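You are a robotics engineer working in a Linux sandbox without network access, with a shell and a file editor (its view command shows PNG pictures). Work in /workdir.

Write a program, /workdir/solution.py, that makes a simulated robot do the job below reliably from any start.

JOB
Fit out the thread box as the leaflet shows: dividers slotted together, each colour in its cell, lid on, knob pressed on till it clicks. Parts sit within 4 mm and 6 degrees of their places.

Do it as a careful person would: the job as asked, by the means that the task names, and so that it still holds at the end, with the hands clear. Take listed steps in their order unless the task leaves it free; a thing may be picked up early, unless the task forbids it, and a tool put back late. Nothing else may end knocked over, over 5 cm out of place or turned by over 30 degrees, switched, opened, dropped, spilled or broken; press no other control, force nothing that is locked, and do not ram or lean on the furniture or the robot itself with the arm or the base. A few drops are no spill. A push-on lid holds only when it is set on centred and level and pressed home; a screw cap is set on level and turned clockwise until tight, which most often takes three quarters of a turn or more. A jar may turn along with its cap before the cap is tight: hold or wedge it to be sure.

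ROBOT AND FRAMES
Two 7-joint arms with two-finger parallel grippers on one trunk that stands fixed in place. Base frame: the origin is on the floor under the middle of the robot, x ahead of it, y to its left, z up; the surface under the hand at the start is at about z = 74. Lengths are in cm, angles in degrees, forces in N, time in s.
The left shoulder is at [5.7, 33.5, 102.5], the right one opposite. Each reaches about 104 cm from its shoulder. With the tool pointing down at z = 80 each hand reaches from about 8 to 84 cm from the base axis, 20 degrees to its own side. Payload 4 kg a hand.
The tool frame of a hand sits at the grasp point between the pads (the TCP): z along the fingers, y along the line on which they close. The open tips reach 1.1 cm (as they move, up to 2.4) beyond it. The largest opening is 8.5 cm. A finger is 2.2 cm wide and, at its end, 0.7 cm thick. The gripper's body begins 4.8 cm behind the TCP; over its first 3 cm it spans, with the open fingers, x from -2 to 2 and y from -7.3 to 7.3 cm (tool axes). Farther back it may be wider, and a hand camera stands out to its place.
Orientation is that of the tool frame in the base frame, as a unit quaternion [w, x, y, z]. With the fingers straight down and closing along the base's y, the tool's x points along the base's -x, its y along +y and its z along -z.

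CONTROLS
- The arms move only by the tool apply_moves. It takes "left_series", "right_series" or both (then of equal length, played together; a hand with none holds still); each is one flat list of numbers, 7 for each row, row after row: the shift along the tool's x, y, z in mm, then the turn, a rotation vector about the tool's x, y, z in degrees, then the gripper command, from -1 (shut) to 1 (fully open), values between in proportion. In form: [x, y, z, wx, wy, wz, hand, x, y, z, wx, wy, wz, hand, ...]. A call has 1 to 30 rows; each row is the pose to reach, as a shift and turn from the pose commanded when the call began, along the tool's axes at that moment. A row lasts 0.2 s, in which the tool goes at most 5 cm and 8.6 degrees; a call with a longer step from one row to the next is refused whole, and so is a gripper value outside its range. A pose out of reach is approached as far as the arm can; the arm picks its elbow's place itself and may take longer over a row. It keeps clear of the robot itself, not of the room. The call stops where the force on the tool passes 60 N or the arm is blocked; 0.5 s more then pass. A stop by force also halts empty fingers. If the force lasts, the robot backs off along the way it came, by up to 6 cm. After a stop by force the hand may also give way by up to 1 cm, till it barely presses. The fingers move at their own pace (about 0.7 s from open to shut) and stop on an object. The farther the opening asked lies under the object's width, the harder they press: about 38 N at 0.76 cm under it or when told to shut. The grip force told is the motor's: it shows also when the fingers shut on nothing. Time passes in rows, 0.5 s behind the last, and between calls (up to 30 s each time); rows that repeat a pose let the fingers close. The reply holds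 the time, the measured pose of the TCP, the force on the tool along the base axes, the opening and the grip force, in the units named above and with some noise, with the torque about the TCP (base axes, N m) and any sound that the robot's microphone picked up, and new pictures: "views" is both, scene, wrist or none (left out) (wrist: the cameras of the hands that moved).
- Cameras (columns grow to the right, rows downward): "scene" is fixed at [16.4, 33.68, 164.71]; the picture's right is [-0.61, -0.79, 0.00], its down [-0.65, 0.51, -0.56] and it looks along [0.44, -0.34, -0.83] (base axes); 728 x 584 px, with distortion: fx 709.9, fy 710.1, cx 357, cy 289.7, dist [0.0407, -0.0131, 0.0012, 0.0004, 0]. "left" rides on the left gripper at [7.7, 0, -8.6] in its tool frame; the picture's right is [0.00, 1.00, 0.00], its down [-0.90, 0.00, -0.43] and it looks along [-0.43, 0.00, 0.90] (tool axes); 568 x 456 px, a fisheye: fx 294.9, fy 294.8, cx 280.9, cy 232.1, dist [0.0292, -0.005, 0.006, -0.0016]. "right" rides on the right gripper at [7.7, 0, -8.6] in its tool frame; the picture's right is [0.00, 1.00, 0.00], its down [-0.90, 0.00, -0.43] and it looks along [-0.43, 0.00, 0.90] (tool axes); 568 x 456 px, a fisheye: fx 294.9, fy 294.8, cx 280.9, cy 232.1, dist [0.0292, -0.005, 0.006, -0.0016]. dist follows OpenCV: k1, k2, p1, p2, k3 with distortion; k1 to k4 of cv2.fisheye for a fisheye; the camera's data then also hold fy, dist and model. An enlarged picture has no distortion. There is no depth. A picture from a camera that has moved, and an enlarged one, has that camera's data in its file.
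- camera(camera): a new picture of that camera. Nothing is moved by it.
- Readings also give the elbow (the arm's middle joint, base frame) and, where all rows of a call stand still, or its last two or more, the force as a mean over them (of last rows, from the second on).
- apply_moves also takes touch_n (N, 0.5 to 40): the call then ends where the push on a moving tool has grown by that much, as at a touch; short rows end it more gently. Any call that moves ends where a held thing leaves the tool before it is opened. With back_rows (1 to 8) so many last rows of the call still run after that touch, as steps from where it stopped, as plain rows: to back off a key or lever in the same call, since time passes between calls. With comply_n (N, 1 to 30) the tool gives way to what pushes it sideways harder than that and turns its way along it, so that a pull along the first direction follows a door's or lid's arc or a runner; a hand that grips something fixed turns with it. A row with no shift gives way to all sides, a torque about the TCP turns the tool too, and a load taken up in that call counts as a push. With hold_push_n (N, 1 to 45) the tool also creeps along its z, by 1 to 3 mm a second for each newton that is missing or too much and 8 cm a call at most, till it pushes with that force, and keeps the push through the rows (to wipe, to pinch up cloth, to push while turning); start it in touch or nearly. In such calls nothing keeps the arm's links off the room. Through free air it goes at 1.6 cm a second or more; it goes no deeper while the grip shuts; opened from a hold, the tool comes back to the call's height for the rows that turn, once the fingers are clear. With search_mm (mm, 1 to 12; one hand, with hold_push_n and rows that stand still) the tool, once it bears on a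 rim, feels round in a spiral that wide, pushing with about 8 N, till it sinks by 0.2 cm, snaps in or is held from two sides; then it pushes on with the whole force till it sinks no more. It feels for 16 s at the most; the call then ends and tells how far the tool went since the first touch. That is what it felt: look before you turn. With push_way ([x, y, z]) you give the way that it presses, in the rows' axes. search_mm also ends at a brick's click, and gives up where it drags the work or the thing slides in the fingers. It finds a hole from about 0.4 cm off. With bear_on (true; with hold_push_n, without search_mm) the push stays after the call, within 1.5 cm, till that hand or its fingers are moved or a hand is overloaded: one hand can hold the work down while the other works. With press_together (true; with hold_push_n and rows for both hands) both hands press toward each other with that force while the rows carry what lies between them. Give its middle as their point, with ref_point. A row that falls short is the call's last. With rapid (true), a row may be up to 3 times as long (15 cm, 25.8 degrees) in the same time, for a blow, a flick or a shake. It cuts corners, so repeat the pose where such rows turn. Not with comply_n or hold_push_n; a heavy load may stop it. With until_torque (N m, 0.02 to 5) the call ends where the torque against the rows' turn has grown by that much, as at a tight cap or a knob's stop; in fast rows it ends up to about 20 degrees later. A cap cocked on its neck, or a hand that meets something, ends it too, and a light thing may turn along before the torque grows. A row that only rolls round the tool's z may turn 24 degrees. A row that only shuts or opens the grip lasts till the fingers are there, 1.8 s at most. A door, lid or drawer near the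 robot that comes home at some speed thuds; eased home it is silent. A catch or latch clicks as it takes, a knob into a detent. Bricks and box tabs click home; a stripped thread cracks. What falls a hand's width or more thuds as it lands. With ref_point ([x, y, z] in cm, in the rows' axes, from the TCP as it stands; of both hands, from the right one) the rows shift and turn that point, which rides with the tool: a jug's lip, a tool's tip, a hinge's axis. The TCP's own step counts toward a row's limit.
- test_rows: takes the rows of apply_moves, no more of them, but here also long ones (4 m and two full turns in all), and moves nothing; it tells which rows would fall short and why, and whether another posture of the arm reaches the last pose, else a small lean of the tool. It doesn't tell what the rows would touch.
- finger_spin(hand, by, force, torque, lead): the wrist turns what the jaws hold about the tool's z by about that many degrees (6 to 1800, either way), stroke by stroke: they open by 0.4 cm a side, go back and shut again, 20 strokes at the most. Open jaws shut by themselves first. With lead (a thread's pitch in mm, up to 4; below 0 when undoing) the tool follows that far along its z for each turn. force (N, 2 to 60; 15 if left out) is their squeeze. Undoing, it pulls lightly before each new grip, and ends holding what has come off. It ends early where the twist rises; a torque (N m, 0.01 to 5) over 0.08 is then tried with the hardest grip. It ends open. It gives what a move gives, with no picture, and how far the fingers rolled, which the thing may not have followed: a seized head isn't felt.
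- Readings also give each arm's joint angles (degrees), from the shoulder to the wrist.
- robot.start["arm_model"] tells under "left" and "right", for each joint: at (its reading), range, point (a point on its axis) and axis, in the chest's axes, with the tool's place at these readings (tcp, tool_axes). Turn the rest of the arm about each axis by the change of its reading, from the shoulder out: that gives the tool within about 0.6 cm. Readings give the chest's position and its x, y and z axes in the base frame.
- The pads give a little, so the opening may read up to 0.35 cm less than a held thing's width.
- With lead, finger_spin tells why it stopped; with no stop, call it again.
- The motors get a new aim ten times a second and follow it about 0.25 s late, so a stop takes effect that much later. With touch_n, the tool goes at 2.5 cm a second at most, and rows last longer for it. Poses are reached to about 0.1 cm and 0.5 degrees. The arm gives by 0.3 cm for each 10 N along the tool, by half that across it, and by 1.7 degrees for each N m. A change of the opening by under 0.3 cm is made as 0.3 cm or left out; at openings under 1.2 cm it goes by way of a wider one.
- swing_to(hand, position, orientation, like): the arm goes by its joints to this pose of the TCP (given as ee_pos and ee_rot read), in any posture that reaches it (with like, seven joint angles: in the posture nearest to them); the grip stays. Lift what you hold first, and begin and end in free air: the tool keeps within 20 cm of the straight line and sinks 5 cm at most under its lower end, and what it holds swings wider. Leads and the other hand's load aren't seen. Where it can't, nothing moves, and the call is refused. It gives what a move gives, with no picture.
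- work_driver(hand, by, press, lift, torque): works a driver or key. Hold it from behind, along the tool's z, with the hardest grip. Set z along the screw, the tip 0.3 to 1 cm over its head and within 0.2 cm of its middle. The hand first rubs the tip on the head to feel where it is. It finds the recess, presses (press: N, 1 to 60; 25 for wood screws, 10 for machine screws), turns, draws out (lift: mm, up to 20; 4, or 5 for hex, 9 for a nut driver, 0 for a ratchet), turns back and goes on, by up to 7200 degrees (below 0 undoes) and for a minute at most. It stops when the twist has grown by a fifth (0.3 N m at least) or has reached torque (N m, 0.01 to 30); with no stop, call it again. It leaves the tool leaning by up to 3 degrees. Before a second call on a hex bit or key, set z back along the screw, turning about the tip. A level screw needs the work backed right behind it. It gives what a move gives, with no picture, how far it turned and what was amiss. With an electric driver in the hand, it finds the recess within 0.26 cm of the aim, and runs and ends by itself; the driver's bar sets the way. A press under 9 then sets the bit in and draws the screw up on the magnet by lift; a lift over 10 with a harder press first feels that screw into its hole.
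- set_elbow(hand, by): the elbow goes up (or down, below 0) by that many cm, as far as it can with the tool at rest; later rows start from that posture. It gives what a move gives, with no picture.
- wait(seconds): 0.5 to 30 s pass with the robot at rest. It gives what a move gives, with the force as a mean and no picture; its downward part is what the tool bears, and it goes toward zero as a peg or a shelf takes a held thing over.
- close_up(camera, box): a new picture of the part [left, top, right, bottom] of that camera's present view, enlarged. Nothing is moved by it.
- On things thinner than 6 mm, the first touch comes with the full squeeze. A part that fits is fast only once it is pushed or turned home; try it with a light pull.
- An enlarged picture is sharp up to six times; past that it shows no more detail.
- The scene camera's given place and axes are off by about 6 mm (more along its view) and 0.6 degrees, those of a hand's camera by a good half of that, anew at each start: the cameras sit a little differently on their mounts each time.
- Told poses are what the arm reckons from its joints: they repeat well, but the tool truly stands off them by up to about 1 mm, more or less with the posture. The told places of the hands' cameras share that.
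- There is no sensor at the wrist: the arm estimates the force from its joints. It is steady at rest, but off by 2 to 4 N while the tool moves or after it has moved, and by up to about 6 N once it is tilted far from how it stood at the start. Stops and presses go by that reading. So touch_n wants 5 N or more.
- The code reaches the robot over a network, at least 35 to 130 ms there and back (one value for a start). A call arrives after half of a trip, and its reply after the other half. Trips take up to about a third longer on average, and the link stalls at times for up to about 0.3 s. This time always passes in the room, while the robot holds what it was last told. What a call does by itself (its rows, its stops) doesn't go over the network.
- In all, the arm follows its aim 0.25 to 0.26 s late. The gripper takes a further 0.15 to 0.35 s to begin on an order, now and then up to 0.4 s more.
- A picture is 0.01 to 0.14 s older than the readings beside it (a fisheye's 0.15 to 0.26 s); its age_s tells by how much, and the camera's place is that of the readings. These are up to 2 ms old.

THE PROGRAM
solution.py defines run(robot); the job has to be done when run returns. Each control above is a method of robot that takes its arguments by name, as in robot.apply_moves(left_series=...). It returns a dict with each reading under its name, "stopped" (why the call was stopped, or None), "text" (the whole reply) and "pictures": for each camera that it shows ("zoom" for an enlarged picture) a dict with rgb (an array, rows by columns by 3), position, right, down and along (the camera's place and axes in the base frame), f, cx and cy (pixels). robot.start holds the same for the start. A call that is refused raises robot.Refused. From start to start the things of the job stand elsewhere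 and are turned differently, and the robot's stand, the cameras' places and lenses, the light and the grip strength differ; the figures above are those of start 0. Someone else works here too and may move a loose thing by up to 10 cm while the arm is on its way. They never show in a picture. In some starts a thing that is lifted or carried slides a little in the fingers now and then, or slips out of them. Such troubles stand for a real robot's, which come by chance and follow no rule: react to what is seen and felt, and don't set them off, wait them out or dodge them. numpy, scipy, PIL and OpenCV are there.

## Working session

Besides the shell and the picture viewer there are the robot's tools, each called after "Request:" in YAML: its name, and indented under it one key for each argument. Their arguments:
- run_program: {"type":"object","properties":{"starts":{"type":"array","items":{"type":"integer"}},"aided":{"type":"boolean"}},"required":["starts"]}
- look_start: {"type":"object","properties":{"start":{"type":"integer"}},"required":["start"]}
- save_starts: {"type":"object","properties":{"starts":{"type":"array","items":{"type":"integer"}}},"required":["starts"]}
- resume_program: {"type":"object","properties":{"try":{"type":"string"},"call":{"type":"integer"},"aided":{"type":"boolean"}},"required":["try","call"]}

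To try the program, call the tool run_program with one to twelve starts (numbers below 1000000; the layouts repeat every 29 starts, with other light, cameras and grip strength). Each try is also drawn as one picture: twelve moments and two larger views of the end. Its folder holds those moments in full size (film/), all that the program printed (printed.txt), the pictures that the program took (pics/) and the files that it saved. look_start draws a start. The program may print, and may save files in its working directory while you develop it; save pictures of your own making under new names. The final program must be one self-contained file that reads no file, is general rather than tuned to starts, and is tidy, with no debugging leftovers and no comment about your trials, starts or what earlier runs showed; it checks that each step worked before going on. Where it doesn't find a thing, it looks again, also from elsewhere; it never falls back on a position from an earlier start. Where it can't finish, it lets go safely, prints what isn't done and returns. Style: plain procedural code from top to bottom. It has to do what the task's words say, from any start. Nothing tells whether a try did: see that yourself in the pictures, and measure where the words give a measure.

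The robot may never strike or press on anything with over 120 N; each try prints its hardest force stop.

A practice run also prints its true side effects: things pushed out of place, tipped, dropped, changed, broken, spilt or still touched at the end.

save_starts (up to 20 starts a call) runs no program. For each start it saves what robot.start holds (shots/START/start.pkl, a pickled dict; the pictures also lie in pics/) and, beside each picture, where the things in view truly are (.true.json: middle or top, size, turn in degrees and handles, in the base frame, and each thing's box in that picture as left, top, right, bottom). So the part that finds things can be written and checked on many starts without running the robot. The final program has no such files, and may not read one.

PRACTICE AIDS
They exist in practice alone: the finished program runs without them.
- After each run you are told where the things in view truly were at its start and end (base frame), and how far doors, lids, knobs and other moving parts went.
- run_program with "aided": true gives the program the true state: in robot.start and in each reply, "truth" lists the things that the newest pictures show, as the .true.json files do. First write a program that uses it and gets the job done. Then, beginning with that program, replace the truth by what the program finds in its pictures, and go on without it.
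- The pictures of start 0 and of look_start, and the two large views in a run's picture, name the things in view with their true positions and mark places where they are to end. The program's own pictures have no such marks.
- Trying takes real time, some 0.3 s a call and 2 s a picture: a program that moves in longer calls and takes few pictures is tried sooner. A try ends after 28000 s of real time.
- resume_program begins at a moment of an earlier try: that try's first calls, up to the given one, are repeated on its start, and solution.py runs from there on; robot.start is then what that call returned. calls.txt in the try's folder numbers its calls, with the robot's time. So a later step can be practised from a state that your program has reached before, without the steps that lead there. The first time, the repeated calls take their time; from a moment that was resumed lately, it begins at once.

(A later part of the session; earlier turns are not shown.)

View /workdir/view/a.png

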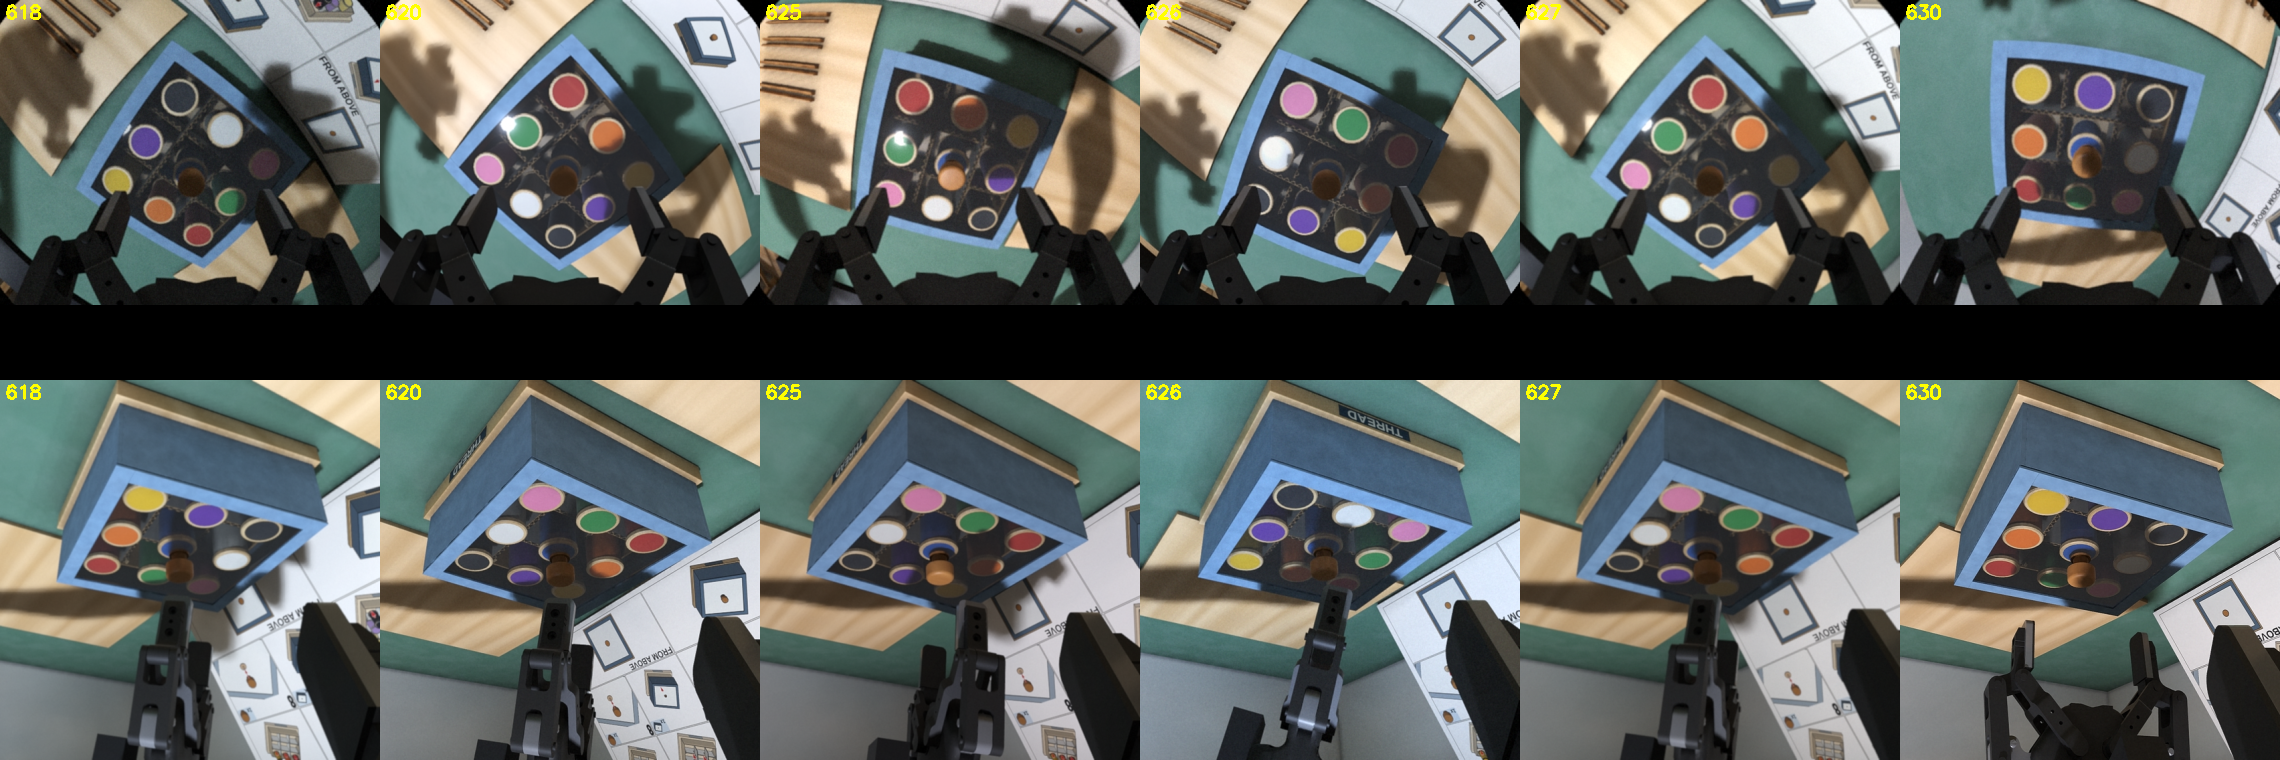

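```bash
cd /workdir && cmp solution.py final_v4.py && echo identical && python3 -c "import ast;ast.parse(open('solution.py').read());print('parses')" && wc -l solution.py && grep -nE "open\(|pickle|np\.load|imread|imwrite|truth" solution.py | head
```

```text
identical
parses
1876 solution.py
```

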